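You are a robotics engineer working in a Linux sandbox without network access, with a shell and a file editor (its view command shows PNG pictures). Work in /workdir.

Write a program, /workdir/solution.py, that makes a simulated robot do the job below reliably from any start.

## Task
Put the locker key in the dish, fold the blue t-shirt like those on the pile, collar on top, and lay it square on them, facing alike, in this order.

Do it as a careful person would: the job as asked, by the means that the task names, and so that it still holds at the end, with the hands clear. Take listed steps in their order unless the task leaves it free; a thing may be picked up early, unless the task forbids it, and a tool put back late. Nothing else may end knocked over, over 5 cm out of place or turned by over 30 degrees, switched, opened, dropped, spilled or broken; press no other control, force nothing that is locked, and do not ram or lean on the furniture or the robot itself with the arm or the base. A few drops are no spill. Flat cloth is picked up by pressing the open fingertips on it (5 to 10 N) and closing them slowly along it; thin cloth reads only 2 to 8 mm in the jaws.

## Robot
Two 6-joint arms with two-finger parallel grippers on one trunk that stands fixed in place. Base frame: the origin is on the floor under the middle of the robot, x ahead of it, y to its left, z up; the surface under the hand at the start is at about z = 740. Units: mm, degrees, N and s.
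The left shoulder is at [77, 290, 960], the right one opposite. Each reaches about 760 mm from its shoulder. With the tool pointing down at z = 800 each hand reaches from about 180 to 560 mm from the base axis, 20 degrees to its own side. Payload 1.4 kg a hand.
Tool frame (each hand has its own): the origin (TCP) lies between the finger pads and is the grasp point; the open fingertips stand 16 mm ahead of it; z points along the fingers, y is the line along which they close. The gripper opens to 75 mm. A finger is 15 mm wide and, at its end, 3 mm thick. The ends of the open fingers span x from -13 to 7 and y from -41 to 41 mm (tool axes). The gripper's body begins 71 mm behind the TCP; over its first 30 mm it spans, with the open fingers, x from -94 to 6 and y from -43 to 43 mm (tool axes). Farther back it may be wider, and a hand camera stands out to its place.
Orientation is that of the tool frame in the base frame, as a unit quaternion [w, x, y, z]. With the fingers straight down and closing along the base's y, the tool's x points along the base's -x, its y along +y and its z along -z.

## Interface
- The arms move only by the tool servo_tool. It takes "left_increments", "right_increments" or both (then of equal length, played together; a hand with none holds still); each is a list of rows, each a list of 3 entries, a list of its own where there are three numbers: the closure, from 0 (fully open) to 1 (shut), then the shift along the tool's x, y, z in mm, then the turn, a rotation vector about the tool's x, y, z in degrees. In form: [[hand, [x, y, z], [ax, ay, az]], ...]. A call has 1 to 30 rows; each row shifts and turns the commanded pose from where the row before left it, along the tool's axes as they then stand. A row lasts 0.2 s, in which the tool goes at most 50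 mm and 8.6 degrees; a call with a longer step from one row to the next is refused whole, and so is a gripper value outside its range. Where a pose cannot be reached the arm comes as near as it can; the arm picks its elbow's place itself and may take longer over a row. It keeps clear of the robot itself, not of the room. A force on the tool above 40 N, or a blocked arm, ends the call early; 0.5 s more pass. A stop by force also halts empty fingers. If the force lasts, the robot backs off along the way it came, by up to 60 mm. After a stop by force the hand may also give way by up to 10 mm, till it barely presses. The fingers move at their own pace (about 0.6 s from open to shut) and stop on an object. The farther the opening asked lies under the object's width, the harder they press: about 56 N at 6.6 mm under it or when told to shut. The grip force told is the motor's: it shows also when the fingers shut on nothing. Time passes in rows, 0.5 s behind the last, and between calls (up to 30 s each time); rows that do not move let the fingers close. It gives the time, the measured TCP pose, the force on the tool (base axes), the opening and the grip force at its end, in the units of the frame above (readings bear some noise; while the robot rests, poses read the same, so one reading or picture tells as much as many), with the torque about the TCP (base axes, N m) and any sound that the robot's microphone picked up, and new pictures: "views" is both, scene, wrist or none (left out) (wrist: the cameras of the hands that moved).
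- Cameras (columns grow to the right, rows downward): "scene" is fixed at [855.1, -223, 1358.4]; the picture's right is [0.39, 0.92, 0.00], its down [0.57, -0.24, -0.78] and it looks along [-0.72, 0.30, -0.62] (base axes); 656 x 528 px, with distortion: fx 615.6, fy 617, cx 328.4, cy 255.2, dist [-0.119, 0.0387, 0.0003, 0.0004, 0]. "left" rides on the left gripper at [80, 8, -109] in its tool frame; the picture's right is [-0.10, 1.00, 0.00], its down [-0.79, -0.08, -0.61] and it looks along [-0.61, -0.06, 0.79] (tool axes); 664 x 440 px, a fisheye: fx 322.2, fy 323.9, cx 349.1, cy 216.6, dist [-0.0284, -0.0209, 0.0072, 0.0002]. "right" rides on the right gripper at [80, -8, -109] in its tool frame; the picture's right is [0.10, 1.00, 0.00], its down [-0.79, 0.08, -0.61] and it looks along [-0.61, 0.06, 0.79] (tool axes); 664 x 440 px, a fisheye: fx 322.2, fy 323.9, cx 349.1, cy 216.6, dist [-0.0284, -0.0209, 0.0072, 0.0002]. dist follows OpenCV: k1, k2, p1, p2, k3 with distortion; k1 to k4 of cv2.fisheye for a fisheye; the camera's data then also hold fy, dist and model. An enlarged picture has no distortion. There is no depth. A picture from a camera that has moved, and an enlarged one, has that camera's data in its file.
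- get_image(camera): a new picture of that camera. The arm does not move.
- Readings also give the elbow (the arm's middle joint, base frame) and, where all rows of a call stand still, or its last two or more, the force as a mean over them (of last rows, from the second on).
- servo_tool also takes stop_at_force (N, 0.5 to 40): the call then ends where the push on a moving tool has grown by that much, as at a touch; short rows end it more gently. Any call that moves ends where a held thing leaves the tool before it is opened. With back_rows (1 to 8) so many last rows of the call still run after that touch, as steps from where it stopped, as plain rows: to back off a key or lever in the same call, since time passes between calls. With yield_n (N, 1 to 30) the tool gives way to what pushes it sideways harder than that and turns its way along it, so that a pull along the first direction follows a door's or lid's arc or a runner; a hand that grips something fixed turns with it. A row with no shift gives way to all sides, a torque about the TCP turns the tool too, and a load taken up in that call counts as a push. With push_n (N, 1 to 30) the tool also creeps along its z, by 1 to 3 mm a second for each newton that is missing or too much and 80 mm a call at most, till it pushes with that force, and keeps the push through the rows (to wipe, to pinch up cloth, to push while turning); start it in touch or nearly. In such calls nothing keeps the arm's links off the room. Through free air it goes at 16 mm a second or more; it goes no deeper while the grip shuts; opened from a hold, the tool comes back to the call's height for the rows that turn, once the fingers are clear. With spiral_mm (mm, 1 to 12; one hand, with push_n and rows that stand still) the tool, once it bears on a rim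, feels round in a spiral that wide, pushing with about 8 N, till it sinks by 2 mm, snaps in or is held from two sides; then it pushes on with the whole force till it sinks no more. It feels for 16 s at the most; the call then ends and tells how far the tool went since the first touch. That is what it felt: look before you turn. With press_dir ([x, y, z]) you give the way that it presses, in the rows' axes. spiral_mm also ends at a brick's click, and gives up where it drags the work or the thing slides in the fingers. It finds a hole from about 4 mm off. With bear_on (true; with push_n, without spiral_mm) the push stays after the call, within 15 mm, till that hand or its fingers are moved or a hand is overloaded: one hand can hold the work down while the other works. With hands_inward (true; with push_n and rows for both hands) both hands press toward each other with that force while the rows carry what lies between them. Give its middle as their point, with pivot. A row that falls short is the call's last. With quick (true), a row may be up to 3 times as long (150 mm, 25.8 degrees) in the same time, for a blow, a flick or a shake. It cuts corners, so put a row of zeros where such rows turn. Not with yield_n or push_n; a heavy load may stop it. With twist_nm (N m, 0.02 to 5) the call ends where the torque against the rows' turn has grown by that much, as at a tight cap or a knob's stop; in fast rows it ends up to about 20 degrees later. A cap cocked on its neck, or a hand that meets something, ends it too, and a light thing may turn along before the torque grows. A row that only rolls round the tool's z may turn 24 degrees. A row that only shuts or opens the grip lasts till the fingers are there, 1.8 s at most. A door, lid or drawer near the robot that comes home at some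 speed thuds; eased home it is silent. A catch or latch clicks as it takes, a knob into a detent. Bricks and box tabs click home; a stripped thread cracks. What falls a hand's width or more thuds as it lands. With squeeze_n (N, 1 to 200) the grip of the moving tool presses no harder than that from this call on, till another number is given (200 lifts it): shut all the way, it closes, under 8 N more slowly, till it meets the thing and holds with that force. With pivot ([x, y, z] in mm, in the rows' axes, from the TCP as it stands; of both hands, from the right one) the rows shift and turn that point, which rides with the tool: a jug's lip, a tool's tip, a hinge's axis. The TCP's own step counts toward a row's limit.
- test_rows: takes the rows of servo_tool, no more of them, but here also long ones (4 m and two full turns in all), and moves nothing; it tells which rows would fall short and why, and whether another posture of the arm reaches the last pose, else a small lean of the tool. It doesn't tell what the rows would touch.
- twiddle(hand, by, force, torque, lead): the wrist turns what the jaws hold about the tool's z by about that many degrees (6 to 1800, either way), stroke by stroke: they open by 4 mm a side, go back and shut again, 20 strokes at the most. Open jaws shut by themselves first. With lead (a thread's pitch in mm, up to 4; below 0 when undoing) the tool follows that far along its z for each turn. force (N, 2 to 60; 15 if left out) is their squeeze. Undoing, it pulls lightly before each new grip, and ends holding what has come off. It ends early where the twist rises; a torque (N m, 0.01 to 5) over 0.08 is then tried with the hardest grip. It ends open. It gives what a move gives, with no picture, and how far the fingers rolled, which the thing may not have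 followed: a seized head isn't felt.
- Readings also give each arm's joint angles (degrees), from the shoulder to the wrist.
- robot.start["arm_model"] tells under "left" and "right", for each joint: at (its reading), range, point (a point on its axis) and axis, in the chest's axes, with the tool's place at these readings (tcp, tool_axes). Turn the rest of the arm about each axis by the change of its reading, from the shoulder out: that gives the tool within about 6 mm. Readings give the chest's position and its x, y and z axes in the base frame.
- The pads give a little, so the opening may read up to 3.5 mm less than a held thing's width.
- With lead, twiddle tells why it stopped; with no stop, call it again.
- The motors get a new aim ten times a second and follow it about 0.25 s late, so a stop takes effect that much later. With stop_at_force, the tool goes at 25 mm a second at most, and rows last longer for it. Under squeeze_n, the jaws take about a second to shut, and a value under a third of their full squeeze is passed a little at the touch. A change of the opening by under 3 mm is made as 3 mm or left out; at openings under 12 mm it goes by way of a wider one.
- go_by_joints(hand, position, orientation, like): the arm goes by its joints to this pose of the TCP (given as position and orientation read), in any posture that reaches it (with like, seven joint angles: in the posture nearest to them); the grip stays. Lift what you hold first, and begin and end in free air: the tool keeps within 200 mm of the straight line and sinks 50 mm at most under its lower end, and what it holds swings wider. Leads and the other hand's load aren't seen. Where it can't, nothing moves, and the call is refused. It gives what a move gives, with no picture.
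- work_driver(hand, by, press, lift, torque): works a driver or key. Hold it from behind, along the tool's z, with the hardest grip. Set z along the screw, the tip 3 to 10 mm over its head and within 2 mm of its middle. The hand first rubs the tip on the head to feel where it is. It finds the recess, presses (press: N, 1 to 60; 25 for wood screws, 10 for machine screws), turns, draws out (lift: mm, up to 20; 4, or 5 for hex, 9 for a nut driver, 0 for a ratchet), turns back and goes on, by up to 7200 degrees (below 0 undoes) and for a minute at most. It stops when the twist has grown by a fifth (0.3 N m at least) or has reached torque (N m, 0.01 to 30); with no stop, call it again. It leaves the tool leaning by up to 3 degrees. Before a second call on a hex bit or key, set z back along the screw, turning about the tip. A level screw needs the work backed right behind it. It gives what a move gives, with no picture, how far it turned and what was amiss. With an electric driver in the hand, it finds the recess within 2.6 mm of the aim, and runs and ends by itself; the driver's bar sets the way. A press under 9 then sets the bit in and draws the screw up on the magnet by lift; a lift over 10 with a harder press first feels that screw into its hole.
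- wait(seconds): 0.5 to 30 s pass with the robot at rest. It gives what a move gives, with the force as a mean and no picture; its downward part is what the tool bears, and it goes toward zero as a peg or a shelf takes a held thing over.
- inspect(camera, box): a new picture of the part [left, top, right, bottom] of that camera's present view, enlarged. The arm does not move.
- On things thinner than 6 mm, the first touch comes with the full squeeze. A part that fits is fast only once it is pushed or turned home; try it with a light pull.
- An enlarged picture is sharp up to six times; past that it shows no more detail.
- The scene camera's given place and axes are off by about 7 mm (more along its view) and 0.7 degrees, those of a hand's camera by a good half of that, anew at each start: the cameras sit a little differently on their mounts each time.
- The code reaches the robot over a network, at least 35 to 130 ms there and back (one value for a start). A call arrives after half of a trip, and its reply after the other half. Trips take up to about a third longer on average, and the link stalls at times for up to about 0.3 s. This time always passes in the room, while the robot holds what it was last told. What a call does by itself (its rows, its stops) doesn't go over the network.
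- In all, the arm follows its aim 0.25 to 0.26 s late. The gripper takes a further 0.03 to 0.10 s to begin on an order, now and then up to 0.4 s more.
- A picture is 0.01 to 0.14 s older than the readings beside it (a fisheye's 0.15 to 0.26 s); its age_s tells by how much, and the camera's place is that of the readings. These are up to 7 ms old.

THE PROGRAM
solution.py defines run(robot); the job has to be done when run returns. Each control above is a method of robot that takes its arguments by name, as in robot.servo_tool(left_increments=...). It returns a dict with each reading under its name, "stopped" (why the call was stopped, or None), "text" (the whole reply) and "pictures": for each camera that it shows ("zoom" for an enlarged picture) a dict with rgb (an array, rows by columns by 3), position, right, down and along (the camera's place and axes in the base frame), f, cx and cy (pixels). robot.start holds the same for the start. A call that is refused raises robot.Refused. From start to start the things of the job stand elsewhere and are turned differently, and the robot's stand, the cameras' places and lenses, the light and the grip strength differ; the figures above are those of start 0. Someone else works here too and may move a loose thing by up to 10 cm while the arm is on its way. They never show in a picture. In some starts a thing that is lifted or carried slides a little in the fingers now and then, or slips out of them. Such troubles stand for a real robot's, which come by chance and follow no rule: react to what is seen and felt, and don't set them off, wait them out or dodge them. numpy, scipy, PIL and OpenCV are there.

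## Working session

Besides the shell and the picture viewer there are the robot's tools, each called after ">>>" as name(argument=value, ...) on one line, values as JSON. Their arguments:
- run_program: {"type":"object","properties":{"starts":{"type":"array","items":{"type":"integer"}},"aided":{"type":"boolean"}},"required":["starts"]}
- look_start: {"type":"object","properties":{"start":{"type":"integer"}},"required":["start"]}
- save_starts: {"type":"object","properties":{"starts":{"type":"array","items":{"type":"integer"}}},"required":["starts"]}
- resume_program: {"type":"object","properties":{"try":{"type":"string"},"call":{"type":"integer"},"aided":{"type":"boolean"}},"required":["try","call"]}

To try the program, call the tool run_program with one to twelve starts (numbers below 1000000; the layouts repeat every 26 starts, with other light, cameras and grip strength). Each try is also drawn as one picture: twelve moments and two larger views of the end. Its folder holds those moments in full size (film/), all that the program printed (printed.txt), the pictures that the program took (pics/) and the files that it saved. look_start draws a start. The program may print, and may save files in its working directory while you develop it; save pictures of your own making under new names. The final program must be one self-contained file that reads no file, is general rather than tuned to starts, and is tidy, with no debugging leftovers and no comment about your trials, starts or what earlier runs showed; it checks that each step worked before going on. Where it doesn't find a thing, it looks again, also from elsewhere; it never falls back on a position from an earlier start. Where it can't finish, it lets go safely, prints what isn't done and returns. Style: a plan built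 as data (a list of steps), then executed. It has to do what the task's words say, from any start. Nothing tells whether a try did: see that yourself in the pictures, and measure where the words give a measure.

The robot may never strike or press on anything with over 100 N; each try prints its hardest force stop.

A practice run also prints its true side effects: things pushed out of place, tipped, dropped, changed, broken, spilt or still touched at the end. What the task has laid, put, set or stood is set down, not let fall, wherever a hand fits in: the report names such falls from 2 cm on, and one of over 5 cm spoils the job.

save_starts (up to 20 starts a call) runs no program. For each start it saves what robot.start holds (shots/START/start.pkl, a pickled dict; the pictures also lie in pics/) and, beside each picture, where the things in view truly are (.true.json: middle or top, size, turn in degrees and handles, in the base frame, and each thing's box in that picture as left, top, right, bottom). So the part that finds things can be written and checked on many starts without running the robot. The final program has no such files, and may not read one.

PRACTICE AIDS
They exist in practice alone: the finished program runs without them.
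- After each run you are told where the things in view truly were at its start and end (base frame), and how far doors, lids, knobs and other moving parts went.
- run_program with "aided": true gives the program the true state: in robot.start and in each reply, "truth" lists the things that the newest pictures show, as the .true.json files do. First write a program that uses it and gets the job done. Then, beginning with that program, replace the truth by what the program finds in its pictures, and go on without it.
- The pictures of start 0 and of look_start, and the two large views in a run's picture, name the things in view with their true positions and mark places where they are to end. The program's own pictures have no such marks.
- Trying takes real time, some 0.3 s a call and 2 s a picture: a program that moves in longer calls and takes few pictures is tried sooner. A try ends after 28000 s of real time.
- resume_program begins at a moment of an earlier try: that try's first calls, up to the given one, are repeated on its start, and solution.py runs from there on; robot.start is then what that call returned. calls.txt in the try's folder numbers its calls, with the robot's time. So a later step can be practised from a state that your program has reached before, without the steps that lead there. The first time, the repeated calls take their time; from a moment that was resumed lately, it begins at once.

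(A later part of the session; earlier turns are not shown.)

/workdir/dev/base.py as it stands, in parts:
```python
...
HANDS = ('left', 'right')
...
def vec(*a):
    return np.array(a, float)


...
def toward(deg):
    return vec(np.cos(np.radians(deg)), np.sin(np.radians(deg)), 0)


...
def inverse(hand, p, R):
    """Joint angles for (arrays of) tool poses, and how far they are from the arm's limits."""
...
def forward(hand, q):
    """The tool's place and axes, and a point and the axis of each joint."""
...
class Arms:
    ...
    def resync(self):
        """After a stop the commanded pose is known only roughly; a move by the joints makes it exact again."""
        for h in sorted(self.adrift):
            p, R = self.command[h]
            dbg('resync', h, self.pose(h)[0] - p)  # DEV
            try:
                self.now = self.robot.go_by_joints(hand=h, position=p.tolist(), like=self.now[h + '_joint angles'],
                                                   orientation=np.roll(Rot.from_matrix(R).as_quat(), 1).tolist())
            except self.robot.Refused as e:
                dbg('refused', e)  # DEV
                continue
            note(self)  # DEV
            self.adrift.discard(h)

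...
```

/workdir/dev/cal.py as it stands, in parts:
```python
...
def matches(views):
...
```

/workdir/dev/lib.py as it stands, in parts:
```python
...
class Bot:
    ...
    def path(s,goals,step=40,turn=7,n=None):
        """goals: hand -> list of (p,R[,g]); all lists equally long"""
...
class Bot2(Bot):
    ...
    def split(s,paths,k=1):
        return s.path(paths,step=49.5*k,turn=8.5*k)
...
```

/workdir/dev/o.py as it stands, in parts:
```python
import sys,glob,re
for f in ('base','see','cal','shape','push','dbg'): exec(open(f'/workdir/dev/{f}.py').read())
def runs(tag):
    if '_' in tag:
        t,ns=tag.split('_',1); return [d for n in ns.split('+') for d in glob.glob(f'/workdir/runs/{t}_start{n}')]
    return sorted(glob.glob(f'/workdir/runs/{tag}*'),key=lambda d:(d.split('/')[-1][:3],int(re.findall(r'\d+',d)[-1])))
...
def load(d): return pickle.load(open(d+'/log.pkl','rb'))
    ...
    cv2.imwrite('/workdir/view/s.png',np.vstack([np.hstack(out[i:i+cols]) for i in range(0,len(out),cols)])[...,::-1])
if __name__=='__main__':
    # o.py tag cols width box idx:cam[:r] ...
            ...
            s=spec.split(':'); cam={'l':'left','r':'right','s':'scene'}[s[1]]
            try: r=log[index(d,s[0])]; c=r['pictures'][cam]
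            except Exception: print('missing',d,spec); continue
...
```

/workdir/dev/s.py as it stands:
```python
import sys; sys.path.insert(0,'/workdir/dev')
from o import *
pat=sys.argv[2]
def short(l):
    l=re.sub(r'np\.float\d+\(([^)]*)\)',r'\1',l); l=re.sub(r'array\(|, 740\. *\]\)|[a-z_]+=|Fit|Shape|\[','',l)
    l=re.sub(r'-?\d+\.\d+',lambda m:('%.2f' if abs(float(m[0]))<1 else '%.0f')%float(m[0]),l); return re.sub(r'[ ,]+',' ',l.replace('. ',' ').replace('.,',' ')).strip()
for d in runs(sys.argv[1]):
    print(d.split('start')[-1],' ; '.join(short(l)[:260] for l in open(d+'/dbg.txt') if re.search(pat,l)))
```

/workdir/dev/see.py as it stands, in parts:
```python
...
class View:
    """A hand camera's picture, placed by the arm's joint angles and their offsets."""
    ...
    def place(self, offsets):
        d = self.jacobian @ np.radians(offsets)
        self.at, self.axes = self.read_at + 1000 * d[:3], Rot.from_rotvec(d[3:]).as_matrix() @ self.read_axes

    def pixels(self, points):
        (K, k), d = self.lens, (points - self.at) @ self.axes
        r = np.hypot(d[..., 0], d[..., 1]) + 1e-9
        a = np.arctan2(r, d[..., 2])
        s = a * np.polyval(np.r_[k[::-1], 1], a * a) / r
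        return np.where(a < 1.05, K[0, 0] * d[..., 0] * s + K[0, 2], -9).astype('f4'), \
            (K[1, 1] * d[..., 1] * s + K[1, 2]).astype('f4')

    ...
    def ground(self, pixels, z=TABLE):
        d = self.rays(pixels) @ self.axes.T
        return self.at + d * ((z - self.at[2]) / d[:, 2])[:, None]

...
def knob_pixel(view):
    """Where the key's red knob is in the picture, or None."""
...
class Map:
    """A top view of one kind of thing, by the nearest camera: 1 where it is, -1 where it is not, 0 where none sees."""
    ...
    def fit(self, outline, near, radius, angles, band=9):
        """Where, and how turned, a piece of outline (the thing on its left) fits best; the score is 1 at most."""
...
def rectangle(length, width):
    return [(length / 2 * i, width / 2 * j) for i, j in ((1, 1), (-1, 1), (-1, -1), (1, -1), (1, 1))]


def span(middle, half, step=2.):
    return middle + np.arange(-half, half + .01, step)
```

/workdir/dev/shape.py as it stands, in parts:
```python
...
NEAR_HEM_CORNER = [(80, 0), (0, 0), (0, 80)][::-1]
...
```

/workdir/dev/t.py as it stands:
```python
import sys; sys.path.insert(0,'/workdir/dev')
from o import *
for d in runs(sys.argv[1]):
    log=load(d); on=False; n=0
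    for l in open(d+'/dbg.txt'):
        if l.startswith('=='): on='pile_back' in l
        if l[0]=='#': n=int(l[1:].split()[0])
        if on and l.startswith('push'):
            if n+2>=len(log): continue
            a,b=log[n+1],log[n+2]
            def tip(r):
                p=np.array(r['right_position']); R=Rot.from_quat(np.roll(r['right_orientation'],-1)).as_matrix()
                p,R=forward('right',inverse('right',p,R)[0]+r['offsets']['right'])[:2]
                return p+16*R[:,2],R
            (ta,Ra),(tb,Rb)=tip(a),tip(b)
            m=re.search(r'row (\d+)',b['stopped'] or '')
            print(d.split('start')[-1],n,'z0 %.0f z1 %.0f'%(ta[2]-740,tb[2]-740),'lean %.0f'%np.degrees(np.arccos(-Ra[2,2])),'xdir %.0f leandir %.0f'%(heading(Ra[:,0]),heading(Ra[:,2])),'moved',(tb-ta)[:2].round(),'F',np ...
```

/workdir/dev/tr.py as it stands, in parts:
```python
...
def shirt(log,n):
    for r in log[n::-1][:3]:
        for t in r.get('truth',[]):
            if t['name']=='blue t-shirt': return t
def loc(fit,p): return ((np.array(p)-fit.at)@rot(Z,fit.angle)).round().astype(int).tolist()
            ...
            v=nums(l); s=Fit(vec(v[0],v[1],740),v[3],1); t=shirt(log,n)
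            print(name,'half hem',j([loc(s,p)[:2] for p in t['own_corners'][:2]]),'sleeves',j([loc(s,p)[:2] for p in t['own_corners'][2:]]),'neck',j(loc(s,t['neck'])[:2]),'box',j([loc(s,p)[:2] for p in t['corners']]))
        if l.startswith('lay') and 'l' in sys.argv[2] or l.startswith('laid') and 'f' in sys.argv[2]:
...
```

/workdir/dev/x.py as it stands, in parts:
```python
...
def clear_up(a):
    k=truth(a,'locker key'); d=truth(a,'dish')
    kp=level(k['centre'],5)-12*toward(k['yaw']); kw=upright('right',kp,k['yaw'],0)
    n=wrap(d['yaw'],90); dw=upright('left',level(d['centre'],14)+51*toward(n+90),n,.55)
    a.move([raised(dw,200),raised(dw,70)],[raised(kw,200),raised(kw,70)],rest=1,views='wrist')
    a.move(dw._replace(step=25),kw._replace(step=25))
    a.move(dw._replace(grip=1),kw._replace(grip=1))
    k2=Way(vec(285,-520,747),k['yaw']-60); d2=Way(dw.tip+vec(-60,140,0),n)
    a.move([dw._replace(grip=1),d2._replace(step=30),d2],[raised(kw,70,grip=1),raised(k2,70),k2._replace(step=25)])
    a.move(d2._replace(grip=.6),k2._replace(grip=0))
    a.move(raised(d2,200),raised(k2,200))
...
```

View /workdir/view/a.png

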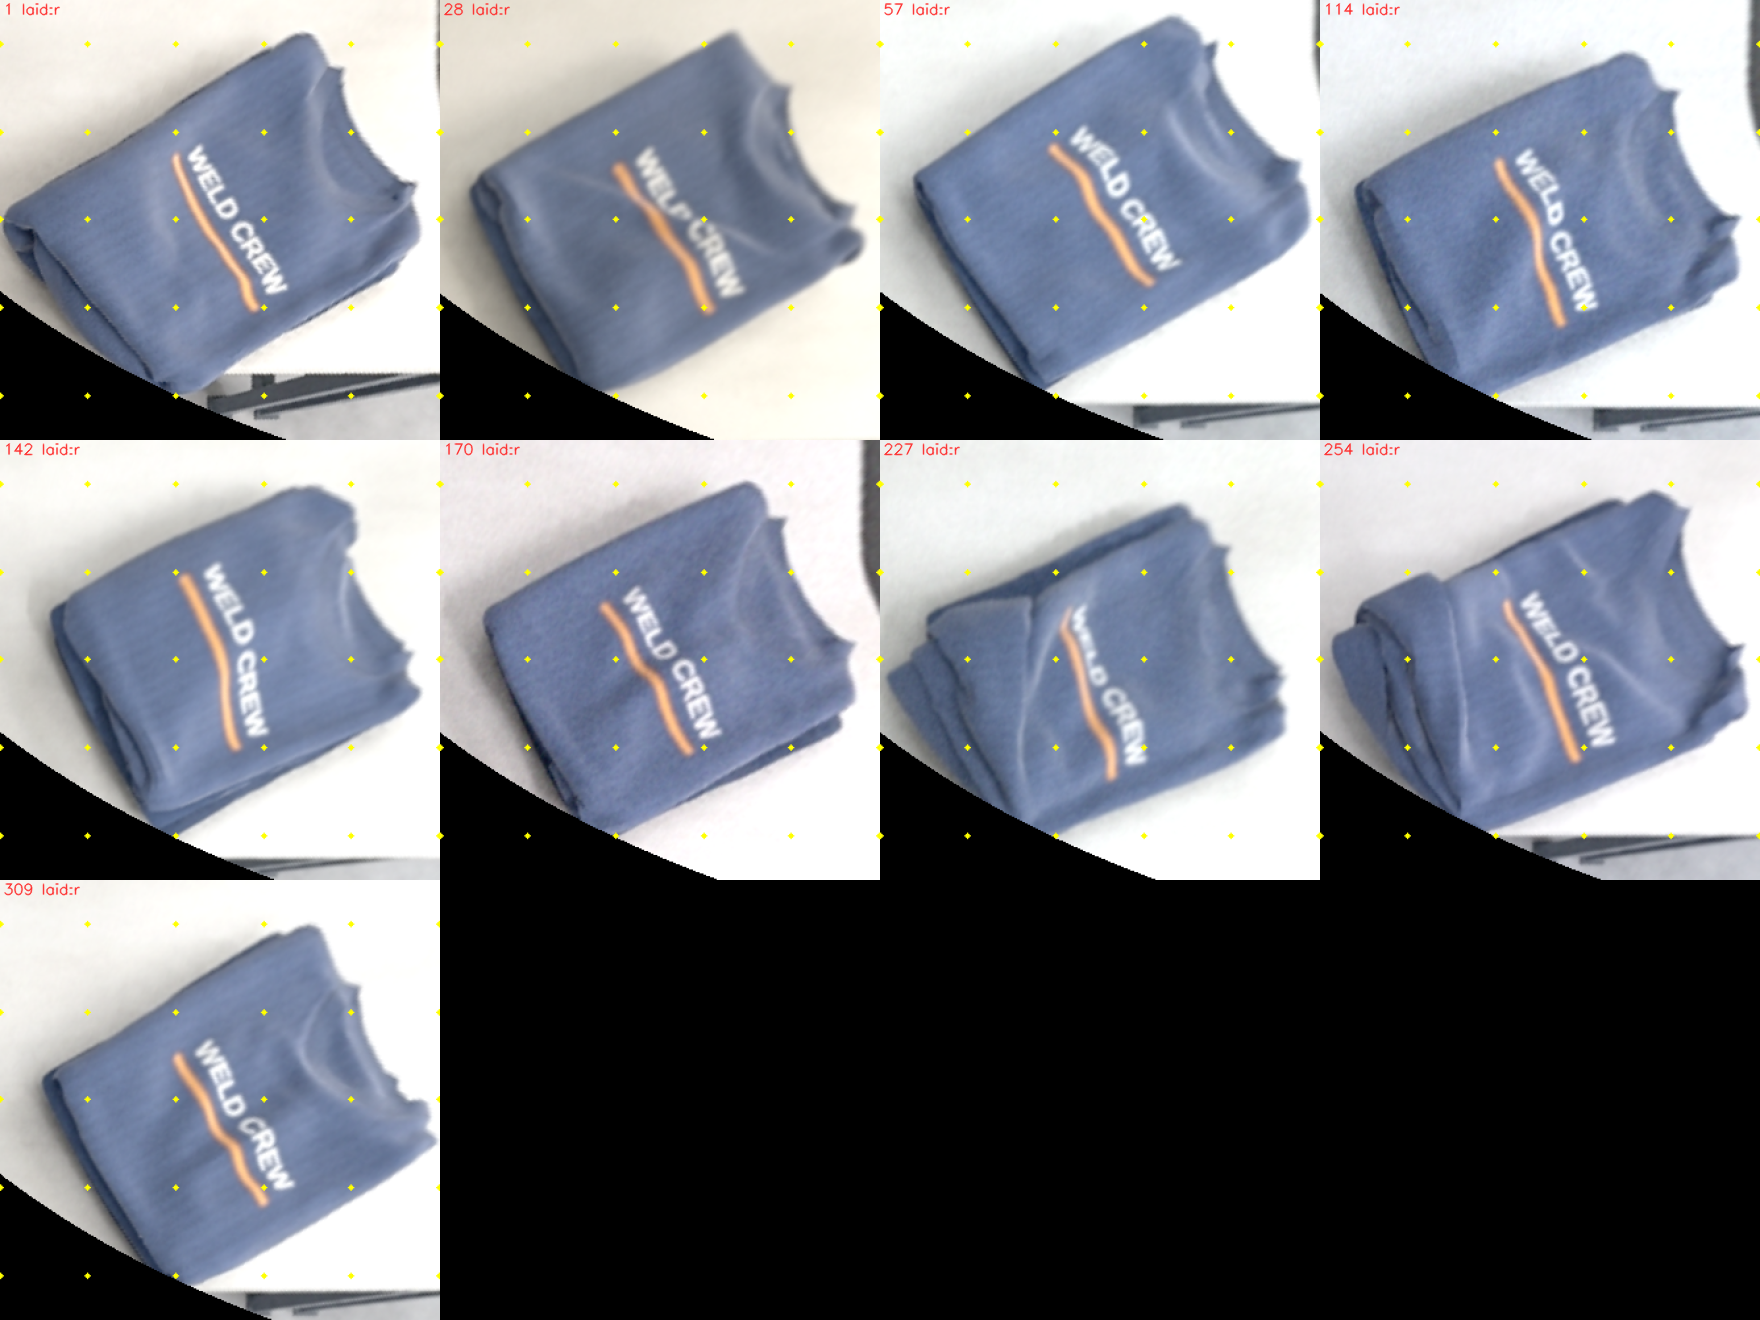

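```bash
cd /workdir; python3 dev/tr.py 022 h; python3 dev/s.py 022 '^(push|pile|STOP|== pile_back)' | sed 's/ .*== pile_back//; s/ 740 *\.*\])//g; s/\] [-0-9. ]*\]//g' | cut -c1-700; python3 dev/o.py 022 5 380 280,800,-790,-200 -1:r; cp view/s.png view/a.png
```

```text
1 half hem 192,233 155,-234 sleeves 117,-249 129,230 neck 227,2 box -112,241 -133,-234 108,-288 192,233
28 half hem 195,210 121,-223 sleeves 114,-264 135,229 neck 225,-25 box -104,234 -129,-254 114,-295 195,210
57 half hem 179,233 146,-211 sleeves 117,-241 128,232 neck 220,10 box -112,257 -128,-225 123,-259 181,240
114 half hem 198,221 130,-242 sleeves 115,-230 122,227 neck 212,10 box -111,251 -141,-231 108,-264 200,220
142 half hem 234,227 186,-224 sleeves 112,-263 128,243 neck 217,0 box -96,251 -121,-232 190,-232 234,227
170 half hem 207,232 141,-236 sleeves 53,-276 117,261 neck 223,9 box -107,248 -127,-230 156,-232 207,232
227 half hem 198,250 186,-221 sleeves 109,-252 111,240 neck 205,14 box -116,254 -131,-229 186,-221 198,250
254 half hem 186,224 149,-237 sleeves 109,-245 121,236 neck 208,7 box -116,251 -140,-223 149,-237 189,233
309 half hem 191,247 193,-221 sleeves 114,-236 116,294 neck 219,-10 box -118,243 -123,-238 196,-221 191,247
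1 ; push -166 -97 -20 77. ; pile ( 530 -414 -13) ( 554 -394 -14 0.37) ; push -60 132 -110 35. ; pile ( 538 -425 -0.38) ( 546 -430 -1 0.35) ; pile ( 546 -430 -1) ( 542 -426 -1 0.33)
28 ; push -127 132 -90 77. ; pile ( 444 -398 -22) ( 432 -422 -25 0.51) ; push 63 -132 70 77. ; pile ( 469 -356 6) ( 468 -360 3 0.40) ; pile ( 468 -360 3) ( 466 -356 3 0.47)
57 ; push -168 0 -20 130. ; pile ( 570 -456 -27) ( 562 -478 -33 0.39) ; push -123 130 -110 59. ; pile ( 529 -526 4) ( 534 -538 5 0.36) ; pile ( 534 -538 5) ( 534 -538 5 0.37)
84 pile ( 611 -411 6) ( 612 -420 6 0.69) ; push -117 0 105 119.] ; pile ( 593 -330 -21) ( 586 -326 -24 0.59) ; push 102 0 -120 166.] ; pile ( 450 -366 -53) ( 454 -384 -50 0.61) ; push -117 0 105 62.] ; pile ( 483 -346 -64) ( 480 -350 -67 0.58)
114 ; push -166 0 -20 130. ; pile ( 520 -465 -35) ( 546 -478 -34 0.39) ; push -121 131 -70 100. ; pile ( 545 -577 -7) ( 498 -572 -6 0.38) ; push -166 0 0 35. ; pile ( 532 -576 -6) ( 520 -576 -7 0.38) ; push -166 0 0 27. ; pile ( 546 -579 -7) ( 530 -576 -7 0.38) ; pile ( 530 -576 -7) ( 530 -576 -7 0.41)
142 ; push 126 -131 70 45. ; pile ( 535 -349 -32) ( 526 -346 -43 0.36) ; push -126 131 -90 100. ; pile ( 495 -438 7) ( 514 -426 17 0.46) ; pile ( 514 -426 17) ( 512 -426 16 0.45)
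170 ; push -169 0 -20 130. ; pile ( 523 -479 -35) ( 546 -458 -32 0.48) ; push -62 133 -110 77. ; pile ( 501 -519 -0.77) ( 510 -530 0.23 0.45) ; push -124 -133 110 35. ; pile ( 504 -496 -22) ( 512 -488 -22 0.53) ; push 0 133 -110 59. ; pile ( 477 -535 -11) ( 486 -546 -9 0.46) ; pile ( 486 -546 -9) ( 482 -542 -9 0.44)
199 
227 ; push -172 -98 -20 59. ; pile ( 485 -386 -31) ( 484 -360 -47 0.47) ; push -127 133 -90 77. ; pile ( 449 -426 -8) ( 466 -450 -4 0.31) ; push 0 -133 90 35. ; pile ( 469 -416 -4) ( 470 -424 -1 0.32) ; push 0 -133 110 27. ; pile ( 463 -398 -6) ( 472 -408 -3 0.32) ; pile ( 472 -408 -3) ( 468 -404 -3 0.36)
254 ; push -170 -96 -20 77. ; pile ( 514 -420 -19) ( 552 -416 -17 0.33) ; push -125 131 -110 20. ; pile ( 542 -434 -4) ( 548 -454 -0.66 0.33) ; pile ( 548 -454 -0.66) ( 542 -452 -3 0.35)
281 
309 ; push -169 0 -20 130. ; pile ( 541 -471 -29) ( 540 -484 -33 0.34) ; push -124 129 -110 59. ; pile ( 508 -532 5) ( 500 -502 -11 0.35) ; push -124 129 -70 45. ; pile ( 512 -545 2) ( 498 -506 -10 0.34) ; push -169 0 -20 45. ; pile ( 539 -525 0.36) ( 566 -566 10 0.30) ; push -169 0 20 12. ; pile ( 576 -560 8) ( 528 -504 -7 0.34) ; push -124 129 -70 45. ; pile ( 543 -546 6) ( 588 -556 10 0.30) ; push 62 129 -110 12. ; pile ( 586 -568 9) ( 518 -542 -13 0.37) ; push -169 -94 -20 27. ; pile ( 542 -553 2) ( 516 -542 -14 0.38) ; push -169 -94 -20 35. ; pile ( 548 -556 6) ( 518 -542 -13 0.37)
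missing /workdir/runs/022_start84 -1:r
missing /workdir/runs/022_start199 -1:r
missing /workdir/runs/022_start281 -1:r
```

View /workdir/view/a.png

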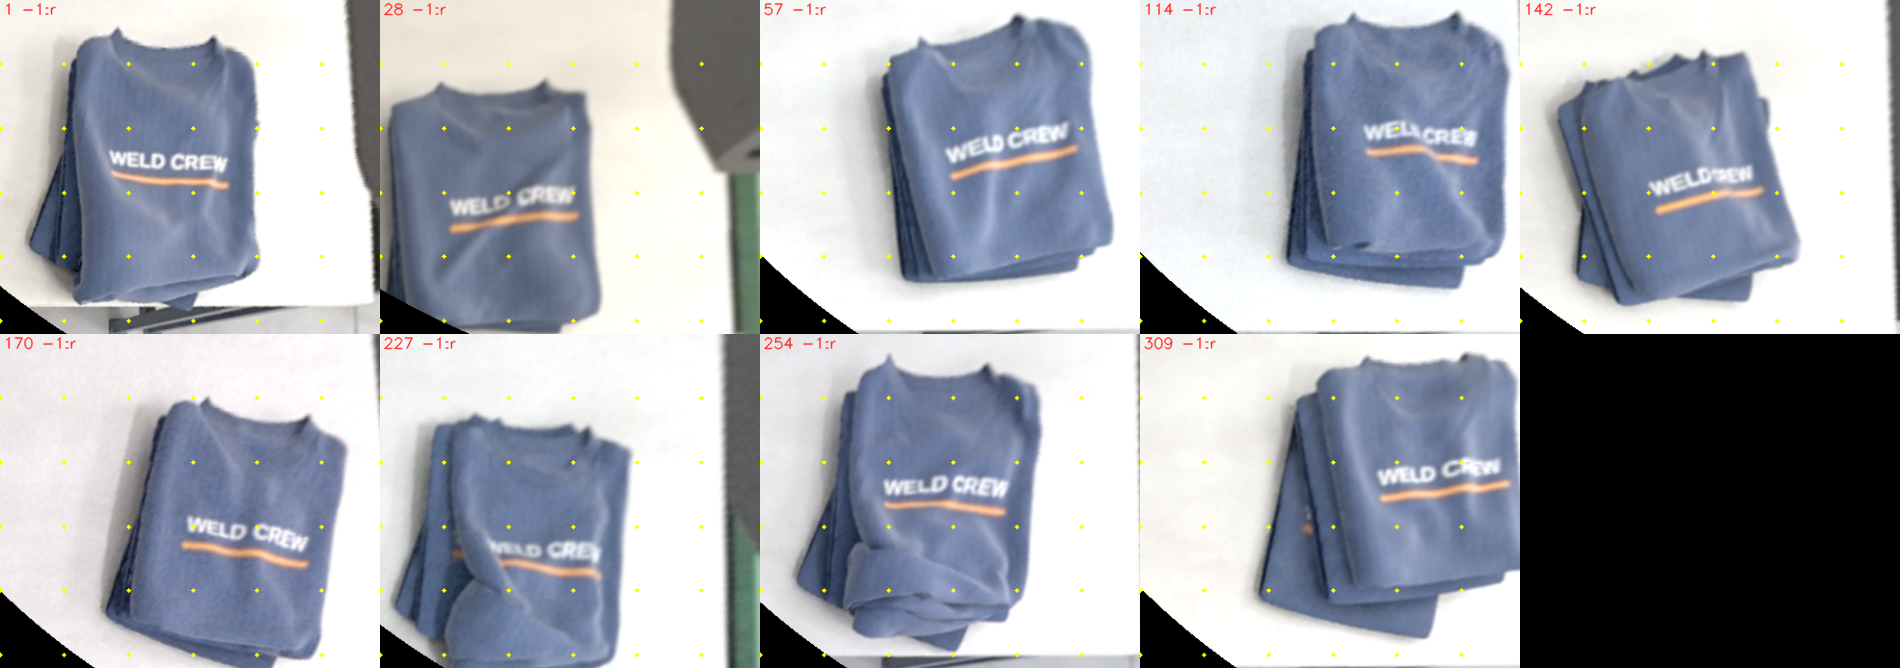

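```bash
cd /workdir; python3 dev/t.py 022 | cut -c1-110; grep -n -B4 -A1 TROUB runs/022_start84/dbg.txt runs/022_start199/dbg.txt runs/022_start281/dbg.txt | cut -d/ -f2- | cut -c1-210; grep -h '^[NF] \|^key\|^surv' runs/022_start281/dbg.txt runs/022_start199/dbg.txt | cut -c1-400
```

```text
1 69 z0 18 z1 21 lean 20 xdir -140 leandir -76 moved [  35. -254.] F [ 0. -0.  2.] [-2.  2.  0.] 
1 73 z0 24 z1 22 lean 6 xdir -103 leandir -72 moved [-61. -76.] F [-11.  -3.   0.] [5. 4. 1.] 
28 76 z0 26 z1 25 lean 16 xdir -152 leandir 9 moved [-190.  -77.] F [-12.  -3.   1.] [6. 4. 4.] 
28 80 z0 22 z1 28 lean 8 xdir 67 leandir 39 moved [148. 119.] F [ 1. -2.  2.] [ 4. -5.  4.] 
57 67 z0 19 z1 19 lean 20 xdir -105 leandir -74 moved [  13. -226.] F [1. 0. 2.] [ 0.  3. -1.] 
57 72 z0 24 z1 10 lean 6 xdir -125 leandir -51 moved [-178. -133.] F [3. 1. 0.] [ 3.  2. -1.] 
114 74 z0 38 z1 20 lean 20 xdir -102 leandir -82 moved [ 0. -0.] F [-0.  1.  1.] [0. 2. 2.] 
114 80 z0 18 z1 19 lean 19 xdir -123 leandir -93 moved [ -85. -173.] F [-8. -2.  2.] [4. 4. 2.] 
114 84 z0 16 z1 22 lean 21 xdir 41 leandir -6 moved [76. -7.] F [-1.  0.  1.] [-3.  2.  1.] 
114 88 z0 18 z1 23 lean 20 xdir 43 leandir -8 moved [70. -8.] F [ 1. -0.  2.] [-4.  1.  2.] 
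142 68 z0 23 z1 27 lean 9 xdir 37 leandir 5 moved [179.  25.] F [0. 1. 2.] [-6.  2.  0.] 
142 72 z0 28 z1 18 lean 12 xdir -133 leandir -2 moved [-197. -193.] F [-12.  -6.   2.] [3. 2. 1.] 
170 67 z0 21 z1 21 lean 20 xdir -105 leandir -83 moved [ -15. -224.] F [-0. -0.  2.] [-1.  4.  0.] 
170 72 z0 23 z1 8 lean 13 xdir -121 leandir -23 moved [-163. -100.] F [-4.  0.  0.] [ 4.  3. -2.] 
170 76 z0 23 z1 10 lean 11 xdir 93 leandir -34 moved [-64. 133.] F [-7. 10.  0.] [ 2. -5. -0.] 
170 80 z0 24 z1 7 lean 12 xdir -115 leandir -38 moved [-94. -77.] F [-2. -0.  2.] [ 6.  2. -1.] 
227 67 z0 51 z1 16 lean 20 xdir -110 leandir -84 moved [1. 2.] F [-0.  0.  1.] [-2. -1.  3.] 
227 73 z0 21 z1 11 lean 5 xdir -136 leandir -33 moved [-191. -133.] F [1. 1. 0.] [ 2.  3. -2.] 
227 77 z0 21 z1 22 lean 9 xdir 86 leandir 9 moved [10. 68.] F [ 4. -5.  1.] [ 3. -7.  3.] 
227 81 z0 24 z1 21 lean 8 xdir 91 leandir 4 moved [-26.  59.] F [ 2. -2.  1.] [ 4. -7.  3.] 
254 64 z0 21 z1 22 lean 20 xdir -136 leandir -82 moved [   7. -260.] F [-1.  1.  2.] [-2.  1.  2.] 
254 68 z0 29 z1 23 lean 8 xdir -103 leandir -123 moved [-63. -73.] F [-0.  1.  1.] [3. 4. 3.] 
309 73 z0 20 z1 19 lean 14 xdir -106 leandir -76 moved [   5. -228.] F [-0.  1.  1.] [-0.  4. -0.] 
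309 78 z0 22 z1 20 lean 5 xdir -127 leandir -95 moved [-157. -136.] F [-9. -1.  0.] [4. 2. 2.] 
309 83 z0 20 z1 19 lean 8 xdir -101 leandir -79 moved [ -13. -119.] F [-2.  1.  2.] [3. 2. 1.] 
309 87 z0 16 z1 21 lean 20 xdir 41 leandir -30 moved [ 77. -73.] F [-0. -1.  3.] [-3.  4. -0.] 
309 91 z0 22 z1 22 lean 8 xdir 42 leandir 27 moved [48. 34.] F [0. 1. 2.] [-1. -5.  2.] 
309 95 z0 18 z1 20 lean 8 xdir -102 leandir -76 moved [  -1. -120.] F [1. 1. 2.] [4. 1. 0.] 
309 99 z0 21 z1 20 lean 27 xdir -94 leandir -58 moved [ -8. -66.] F [-13.  -0.   2.] [-3.  2.  1.] 
309 103 z0 20 z1 30 lean 14 xdir 25 leandir -33 moved [ 89. -85.] F [ 0. -1.  2.] [-3.  4.  1.] 
309 107 z0 20 z1 30 lean 15 xdir 23 leandir -34 moved [ 103. -104.] F [ 0. -0.  2.] [-4.  5.  1.] 
022_start84/dbg.txt-64-#43 t=148.4 (3s)  | l [483 355 825] e[2 3 6] F[-4 -1  2] g45.4 | r [481 -77 824] e[-1 -1  5] F[-4 -2  1] g45.1  
022_start84/dbg.txt-65-#44 t=151.6 (16s)  | l [481 354 757] e[13  1 19] F[-2  0  7] g3.5 | r [480 -76 758] e[10  5 23] F[-4 -3  6] g3.8  
022_start84/dbg.txt-66-gaps [3.5, 3.8]
022_start84/dbg.txt-67-#45 t=154.8 (54s)  | l [ 511  361 1126] e[  3  -3 -41] F[0 1 0] g3.2 | r [ 504  -80 1123] e[  2   7 -39] F[0 0 0] g3.8 stopped in row 12 (left hand): the force on the tool passed its limi
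022_start84/dbg.txt:68:TROUBLE the arm stopped: stopped in row 12 (left hand): the force on the tool passed its limit at 40 N (the readings are from after the stop); the commanded pose is now the measured one
--
022_start199/dbg.txt-9-#5 t=23.4 (5s) l | l [ 389 -190  852] e[ 0 -1  6] F[0 0 1] g75.0 | r [ 298 -428 1252] e[0 0 1] F[ 0 -1  0] g75.0  
022_start199/dbg.txt-10-key [ 395.5 -174.2  752. ] 100.0
022_start199/dbg.txt-11-#6 t=24.9 (1s)  | l [ 391 -188  776] e[ 1 -2 11] F[-2  4  1] g60.0 | r [ 298 -428 1252] e[0 0 1] F[ 0  0 -2] g75.0  
022_start199/dbg.txt-12-#7 t=26.2 (1s)  | l [ 393 -191  778] e[ 2 -5 13] F[-3  4  1] g0.0 | r [ 298 -428 1252] e[0 0 1] F[0 0 0] g75.0  
022_start199/dbg.txt:13:TROUBLE the key is not in the fingers
--
022_start281/dbg.txt-30-#21 t=61.5 (25s) l | l [ 305  436 1257] e[2 1 1] F[ 0  0 -1] g75.0 | r [ 298 -110  810] e[-1  2 -1] F[ 2  3 -1] g2.8  
022_start281/dbg.txt-31-F Fit(at=array([384., 302., 740.]), angle=-29.0, score=0.42198291420936584)
022_start281/dbg.txt-32-#22 t=64.2 (36s)  | l [398 277 821] e[-3  3  1] F[-5  1  0] g45.1 | r [ 298 -111  810] e[ 0  2 -1] F[ 2  3 -1] g2.8  
022_start281/dbg.txt-33-#23 t=67.5 (39s)  | l [402 273 757] e[ 9 -1 12] F[ 2 -1  8] g0.0 | r [ 298 -111  810] e[ 0  1 -1] F[ 2  2 -1] g2.8  
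022_start281/dbg.txt:34:TROUBLE the left hand has no cloth
survey 210.0 Shape(at=array([ 384.9, -437.8,  740. ]), angle=np.float64(2.973671595974429), length=np.float64(349.88508160860675), width=np.float64(264.18508270197026), skew=np.float64(6.0111527071334665), sticks_out=np.float64(3.6142192664356685), off_centre=np.float64(2.0776561188474005)) {'left': array([ 0. , -0.2, -0.1,  2.2, -1. ,  0.6]), 'right': array([-0. ,  0.1,  0.1,  3.6, -0.3,  1.4])}
key [ 276.4 -131.8  752. ] 80.0
N Fit(at=array([262., 272., 740.]), angle=-87.0, score=0.4766991138458252)
F Fit(at=array([384., 302., 740.]), angle=-29.0, score=0.42198291420936584)
survey 276.0 Shape(at=array([ 577.9, -406.9,  740. ]), angle=np.float64(-1.0465857263992895), length=np.float64(330.34501314043587), width=np.float64(262.2306093344962), skew=np.float64(2.0552621311619665), sticks_out=np.float64(0.8678833603568705), off_centre=np.float64(0.24499316498513934)) {'left': array([-0.2,  0.5,  0.1,  2.3,  3.8,  2.3]), 'right': array([ 0.4, -0.4, -0. ,  0.8, -1.8, -0.4])
key [ 395.5 -174.2  752. ] 100.0
```

```bash
cd /workdir; cat > dev/c.py <<'E'
import sys; sys.path.insert(0,'/workdir/dev')
from o import *
from collections import Counter
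def survey_views(log):
    return [View(r,h) for r in log[:8] if 'pictures' in r for h in HANDS if h in r['pictures']][:8]
def resid(log,views):
    T={}
    for r in log[:4]:
        for t in r.get('truth',[]):
            if t['name']=='dish' and 'centre' in t: T['dish']=np.array(t['centre'])
            if t['name']=='locker key': T['key']=np.array(t['centre'])-12*toward(t['yaw']); T['kc']=np.array(t['centre'])
            if t['name']=='blue t-shirt': T['N']=np.array(t['own_corners'][1]); T['F']=np.array(t['own_corners'][0])
    out=[]
    for i,w in enumerate(views):
        if i<2: continue
        m=Map([w]); f=m.fit(NEAR_HEM_CORNER,T['N'],60,span(-90,21,3))
        p=knob_pixel(w)
        out.append('%d%s '%(i,w.hand[0])+('N%d,%d'%tuple((f.at-T['N'])[:2]) if f.score>.6 else '')+(' K%d,%d'%tuple((w.ground(p,754)[0]-T['kc'])[:2]) if p is not None else ''))
    return ' | '.join(out)
if __name__=='__main__':
  for d in runs(sys.argv[1]):
    log=load(d); views=survey_views(log); off=log[-1]['offsets']
    for w in views: w.place(off[w.hand])
    t=[t for t in log[0]['truth'] if t['name']=='locker key']
    print(d.split('start')[-1],t[0]['yaw'] if t else '',resid(log,views))
    if len(sys.argv)>2:
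        print('   ',dict(Counter('%d%d'%p[:2] for p in matches(survey_views(log)))))
E
python3 dev/c.py 022 1 | sed "s/'//g"; python3 dev/o.py 022_281+199 6 320 150,800,-600,560 1:l:r 1:r:r 2:l:r 2:r:r 3:l:r 3:r:r; cp view/s.png view/a.png
```

```text
1 91.0 2l N-13,-4 | 3r N-25,-6 K-28,-14 | 4l N-21,-2 K-27,-3 | 5r  | 6l N-13,-2 | 7r N-13,-12 K-18,-22
    {01: 11, 02: 12, 03: 17, 04: 44, 05: 11, 06: 12, 07: 8, 13: 31, 14: 9, 15: 21, 17: 21, 24: 6, 34: 28, 35: 52, 37: 39, 45: 18, 46: 18, 47: 9, 57: 19, 67: 8}
28 85.0 2l  | 3r N-17,0 K-13,-6 | 4l N-15,4 K-14,-5 | 5r  | 6l  | 7r N-3,10 K-5,-5
    {01: 21, 02: 10, 03: 16, 04: 35, 06: 47, 07: 9, 13: 45, 14: 46, 15: 23, 16: 21, 17: 17, 24: 7, 34: 31, 35: 32, 36: 16, 37: 40, 45: 25, 46: 39, 47: 17, 56: 14, 57: 20}
57 45.0 2l  | 3r N-15,-6 K-19,-2 | 4l N-15,-10 | 5r  K-13,-5 | 6l N-9,-6 | 7r N-3,-4 K-11,-4
    {01: 18, 03: 13, 04: 33, 05: 8, 06: 16, 13: 62, 14: 20, 15: 52, 16: 7, 17: 21, 34: 18, 35: 41, 36: 6, 37: 32, 45: 16, 46: 42, 57: 8, 67: 7}
84 70.0 2l N-5,-8 | 3r N-9,-2 K-13,-10 | 4l N-9,-4 K-18,-11 | 5r  | 6l N-5,-2 | 7r N-11,-14 K-15,-15
    {02: 11, 03: 11, 04: 44, 06: 22, 13: 36, 14: 10, 15: 20, 16: 6, 17: 20, 24: 11, 34: 28, 35: 42, 36: 7, 37: 51, 45: 12, 46: 17, 47: 9, 56: 7, 57: 21}
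114 101.0 2l  | 3r N-9,-6 K-9,-10 | 4l N-5,-8 K-7,-15 | 5r  K-3,-10 | 6l N-3,-6 | 7r N3,0 K0,-13
    {03: 8, 04: 47, 05: 15, 06: 8, 07: 7, 13: 8, 34: 20, 35: 30, 37: 38, 45: 23, 46: 22, 47: 6, 57: 11}
142 34.0 2l N-9,2 | 3r N-13,-4 K-27,-7 | 4l N-9,0 K-26,0 | 5r  K-24,-3 | 6l N-5,-2 | 7r N-3,-4 K-20,-9
    {02: 12, 03: 15, 04: 38, 05: 8, 06: 37, 07: 6, 13: 27, 14: 10, 15: 21, 17: 19, 34: 23, 35: 36, 36: 10, 37: 32, 45: 20, 46: 39, 47: 13, 56: 8, 57: 16}
170 101.0 2l  | 3r N-7,-8 K-14,-16 | 4l N-11,-6 K-9,-24 | 5r  K-11,-13 | 6l N-11,0 | 7r N-1,-26 K-2,-25
    {01: 6, 03: 10, 04: 36, 06: 15, 07: 6, 13: 76, 14: 19, 15: 47, 16: 11, 17: 23, 34: 11, 35: 32, 36: 8, 37: 32, 46: 7}
199 88.0 2l  | 3r N-9,4 K-11,-3 | 4l N-17,6 | 5r  K-8,-9 | 6l N-15,20 | 7r N-9,20 K-9,2
    {01: 6, 02: 8, 04: 42, 06: 16, 07: 6, 13: 45, 14: 11, 15: 26, 16: 6, 17: 15, 34: 7, 35: 43, 37: 37, 46: 24, 47: 7, 57: 18, 67: 6}
227 62.0 2l  | 3r N-3,-6 K-16,-17 | 4l N-9,-14 K-21,-19 | 5r  | 6l N9,-8 | 7r N7,-12 K-9,-22
    {01: 14, 02: 10, 03: 9, 04: 29, 06: 26, 07: 8, 12: 7, 13: 38, 14: 39, 15: 26, 16: 18, 17: 18, 34: 26, 35: 30, 36: 9, 37: 33, 45: 23, 46: 41, 47: 12, 56: 6, 57: 16}
254 64.0 2l  | 3r N-1,0 K-7,-4 | 4l N1,-2 | 5r  | 6l N1,0 | 7r N7,12 K-4,-1
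    {01: 13, 02: 9, 03: 12, 04: 47, 05: 11, 06: 23, 13: 47, 14: 21, 15: 27, 16: 7, 17: 14, 24: 6, 34: 15, 35: 51, 37: 38, 45: 17, 46: 30, 47: 7, 57: 17}
281 91.0 2l  | 3r N-13,6 K-19,-10 | 4l N-13,-2 K-19,-13 | 5r  | 6l  | 7r N-15,4 K-19,-13
    {01: 10, 02: 10, 03: 6, 04: 43, 06: 39, 07: 12, 13: 52, 14: 31, 15: 23, 16: 16, 17: 12, 34: 17, 35: 28, 36: 8, 37: 40, 45: 16, 46: 35, 47: 7, 56: 12}
309 87.0 2l  | 3r N-9,0 K-11,-6 | 4l N-7,-2 | 5r  K-8,-5 | 6l N-5,-2 | 7r N-1,4 K-6,-7
    {01: 20, 02: 13, 03: 9, 04: 49, 05: 8, 06: 15, 13: 37, 14: 23, 15: 35, 17: 18, 34: 12, 35: 23, 37: 50, 46: 33, 57: 12}
```

View /workdir/view/a.png

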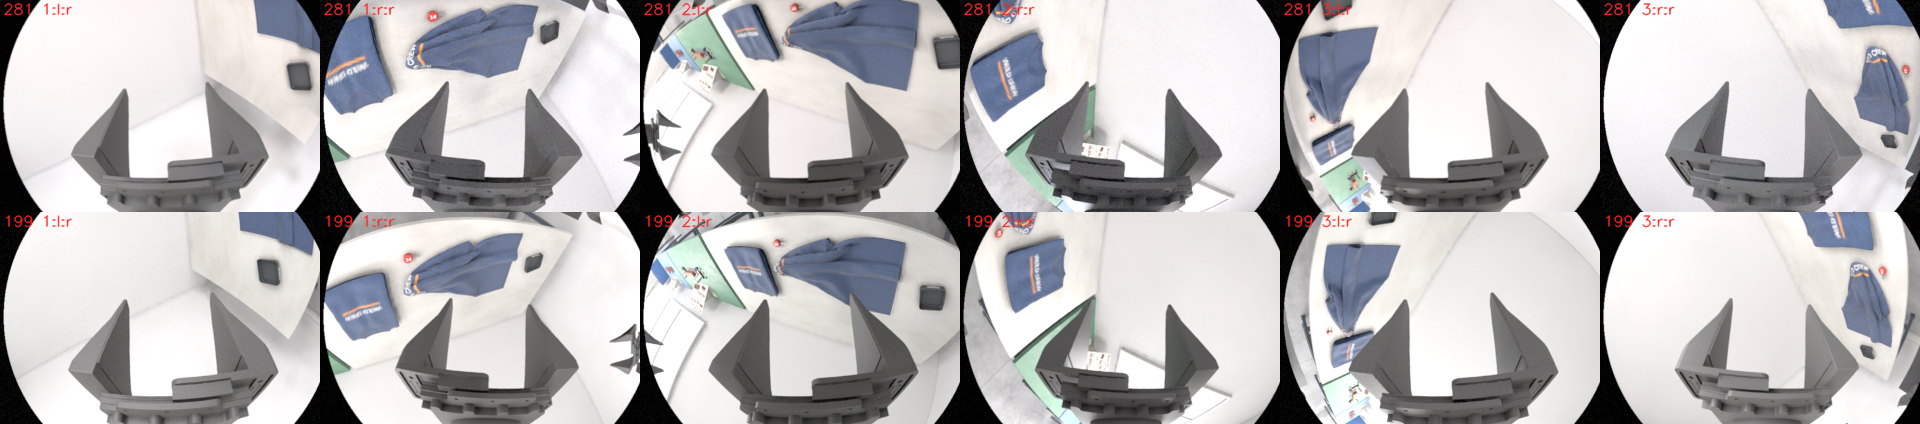

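```bash
cd /workdir; cat > dev/t5.py <<'E'
import sys; sys.path.insert(0,'/workdir/dev')
from o import *
for d in runs('021')+runs('022'):
    log=load(d); out={h:[] for h in HANDS}
    for a,r in zip(log[1:],log[2:]):
        for h in HANDS:
            if a[h+'_finger_gap']>35 and r[h+'_finger_gap']<10 and r[h+'_position'][2]<775 and r[h+'_contact_force'][2]>4:
                p=np.array(r[h+'_position']); R=Rot.from_quat(np.roll(r[h+'_orientation'],-1)).as_matrix()
                p,R=forward(h,inverse(h,p,R)[0]+r['offsets'][h])[:2]
                z=min((p+R@vec(x,0,16))[2] for x in (-8,7))-740
                out[h].append('%.0f(%.0f)'%(z,np.degrees(np.arccos(-R[2,2]))))
    print(d.split('start')[-1],'L',*out['left'],' R',*out['right'])
E
python3 dev/t5.py; python3 dev/o.py 022_281+28+227 4 420 130,700,-250,480 4:l 21:l 18:l 17:l; cp view/s.png view/a.png; grep -h '^[NF] ' runs/02[12]*/dbg.txt | sed 's/Fit(at=array//; s/, 740.\])//; s/angle=//; s/score=//' | cut -c1-34 | paste - - - -
```

```text
3 L -0(1) -1(0) 6(14)  R 6(34) 2(1) 4(28)
26 L 3(1) 2(0) 5(26)  R 8(10) 6(0) 7(31)
59 L 5(1) 4(0) 9(14)  R 10(34) 6(1) 9(30) 6(31)
89 L 6(1) 4(0) 5(26)  R 7(17) 5(0) 4(27)
117 L -1(1) -3(1) 5(26)  R 10(25) 8(0) 9(29) 11(30)
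146 L 1(1) 0(1) 2(14)  R 15(7) 9(0) 11(25) 8(30) 8(30) 8(30) 7(30) 7(30) 6(30)
174 L 2(1) 2(0) 4(15)  R 6(34) 3(0) 4(25)
204 L 1(0) 1(0) 4(26)  R 14(35) 10(0) 12(34) 8(30) 8(30) 8(30) 8(30)
232 L 3(1) 0(0) 3(26)  R 10(8) 5(0) 7(29)
238 L -1(14) -3(1) 4(15)  R 8(17) 8(1) 10(18)
275 L 6(1) 6(0) 8(15)  R 9(32) 5(0) 7(25)
294 L 0(1) -0(0) 5(26)  R 9(41) 5(0) 6(25)
1 L 2(6) 1(1) -3(25)  R 7(43) 5(0) 5(35)
28 L -2(1) -3(1) 1(14)  R 11(49) 10(0) 10(31)
57 L 4(2) 1(1) 7(15)  R 13(15) 12(0) 13(32)
84 L 4(0) 4(0)  R 6(37) 4(0)
114 L 1(8) 1(0) 3(14)  R 9(6) 8(0) 8(34)
142 L 5(1) 3(0) 8(26)  R 7(38) 3(0) 2(35)
170 L -1(1) -1(0) 2(14)  R 11(4) 6(0) 8(34)
199 L  R
227 L 4(1) 5(0) 7(15)  R 10(46) 5(0) 6(38)
254 L 3(2) 1(0) 4(14)  R 6(38) 6(0) 6(31)
281 L 3(1)  R
309 L 7(1) 6(0) 8(15)  R 6(17) 3(1) 3(37)
missing /workdir/runs/022_start281 18:l
missing /workdir/runs/022_start28 18:l
missing /workdir/runs/022_start227 18:l
N ([288., 238., -84.0, 0.893472909	F ([498., 258., -41.0, 0.829439818	N ([276., 166., -87.0, 0.876879453	F ([466., 178., -41.0, 0.861498713
N ([278., 282., -87.0, 0.865995287	F ([486., 296., -41.0, 0.836488723	N ([290., 274., -87.0, 0.903023540	F ([428., 266., -35.0, 0.886735558
N ([272., 178., -87.0, 0.871758222	F ([500., 180., -38.0, 0.754268884	N ([334., 180., -84.0, 0.866253733	F ([574., 188., -41.0, 0.761147201
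N ([292., 176., -87.0, 0.860345542	F ([474., 188., -35.0, 0.817455351	N ([268., 278., -87.0, 0.477958321	F ([390., 294., -32.0, 0.524635672
N ([328., 280., -84.0, 0.890711307	F ([530., 300., -41.0, 0.848236501	N ([286., 276., -84.0, 0.887407302	F ([488., 290., -35.0, 0.870899915
N ([282., 278., -87.0, 0.886253893	F ([458., 276., -35.0, 0.861983776	N ([280., 214., -87.0, 0.883590698	F ([470., 228., -38.0, 0.805867135
N ([374., 272., -87.0, 0.882460176	F ([566., 286., -41.0, 0.851411044	N ([336., 122., -87.0, 0.874790310	F ([530., 144., -35.0, 0.749225318
N ([330., 270., -84.0, 0.882833957	F ([520., 280., -41.0, 0.847953915	N ([226., 174., -87.0, 0.744871973	F ([426., 192., -38.0, 0.852301120
N ([296., 318., -87.0, 0.894376456	F ([462., 320., -32.0, 0.876928150	N ([336., 274., -84.0, 0.891085863	F ([542., 296., -35.0, 0.839500248
N ([274., 338., -84.0, 0.554392755	F ([442., 356., -38.0, 0.842315614	N ([262., 272., -87.0, 0.476699113	F ([384., 302., -29.0, 0.421982914
N ([332., 174., -84.0, 0.871286571	F ([510., 192., -29.0, 0.791436851	N ([328., 170., -84.0, 0.865343570	F ([520., 192., -38.0, 0.856186509
N ([334., 276., -87.0, 0.869049549	F ([526., 298., -41.0, 0.809861004		
```

```bash
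cd /workdir; cat > dev/c2.py <<'E'
import sys; sys.path.insert(0,'/workdir/dev')
from c import *
import pickle
data=[]
for d in runs('021')+runs('022'):
    log=load(d); views=survey_views(log); off=log[-1]['offsets']
    T=[t for r in log[:4] for t in r.get('truth',[]) if t['name']=='blue t-shirt'][0]
    D=[t for r in log[:4] for t in r.get('truth',[]) if t['name']=='dish' and 'centre' in t][0]
    obs=[]
    for i,w in enumerate(views):
        w.place(off[w.hand]); m=Map([w],height=2.)
        for c,outl,a in ((T['own_corners'][1],NEAR_HEM_CORNER,-87),(T['own_corners'][0],[(60,0),(0,0),(0,-80)],-92)):
            f=m.fit(outl,np.array(c),50,span(a,9,3))
            if f.score>.7: obs.append((i,np.array(c),np.array(w.pixels((f.at+2*Z)[None])).ravel(),f.at-c))
        f=Map([w],View.dark,14.).fit(rectangle(110,110),np.array(D['centre']),50,span(D['yaw'],4,2))
        if f.score>.55: obs.append((i,np.array(D['centre'])+2*Z,np.array(w.pixels((f.at+14*Z)[None])).ravel(),f.at-D['centre']))
    touch=[]
    for a,r in zip(log[1:],log[2:]):
        for h in HANDS:
            if a[h+'_finger_gap']>35 and r[h+'_finger_gap']<10 and r[h+'_position'][2]<775 and r[h+'_contact_force'][2]>4 and a[h+'_finger_gap']<60:
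                touch.append((h,np.delete(r[h+'_joint angles'],2),np.array(r[h+'_position']),r[h+'_orientation']))
    pairs=matches(views)
    for w in views: w.rgb=w.free=w.camera=None
    data.append((d,[w.__dict__ for w in views],off,obs,touch,pairs))
pickle.dump(data,open('dev/cal.pkl','wb'))
for h in HANDS:
    O=np.array([x[2][h] for x in data]); print(h,O.mean(0).round(2).tolist(),O.std(0).round(2).tolist())
for i in range(8):
    for k,name in enumerate('NFD'):
        e=[o[3][:2] for x in data for o in x[3] if o[0]==i and (2 if o[1][2]>745 else int(o[1][0]>500))==k]
        if len(e)>4: print(i,name,len(e),np.mean(e,0),np.std(e,0),end=' | ')
    print()
E
python3 dev/c2.py
```

```text
left [-0.1, 0.05, -0.04, 1.46, -0.41, 0.7] [0.24, 0.31, 0.24, 1.22, 1.25, 1.79]
right [0.2, -0.3, -0.2, 1.36, -0.2, -0.79] [0.33, 0.28, 0.22, 2.11, 1.2, 1.9]
0 N 22 [-9.4 -0.8] [5.7 3.7] | 0 F 12 [-18.2  -2.2] [5.8 5.9] | 0 D 10 [-7.8  1.1] [4.7 4.7] | 
1 N 21 [-8.   3.2] [6.9 4.7] | 1 D 8 [-5.4  8.8] [7.3 6.1] | 
2 F 21 [-11.3  -6.9] [9.3 5. ] | 2 D 20 [-4.5 -2.1] [8.2 5.3] | 
3 N 23 [-8.3  0.7] [6.5 5.2] | 3 F 24 [-25.4  -7.1] [10.   6.2] | 3 D 16 [-10.4   6.4] [7.2 6.4] | 
4 N 23 [-9.6 -2.8] [5.4 4.2] | 4 F 19 [-23.2  -7.7] [9.3 7.4] | 

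6 N 21 [-5.2 -1. ] [6.3 7.2] | 6 F 24 [-17.1  -0.5] [ 8.4 10.7] | 6 D 8 [-5.  -4.6] [5.6 5.6] | 
7 N 24 [-3.8  2.2] [ 6.4 12.2] | 7 F 10 [-20.   -7.2] [ 7.5 12. ] | 7 D 7 [-4.9 12.9] [ 5.4 10.6] | 
```

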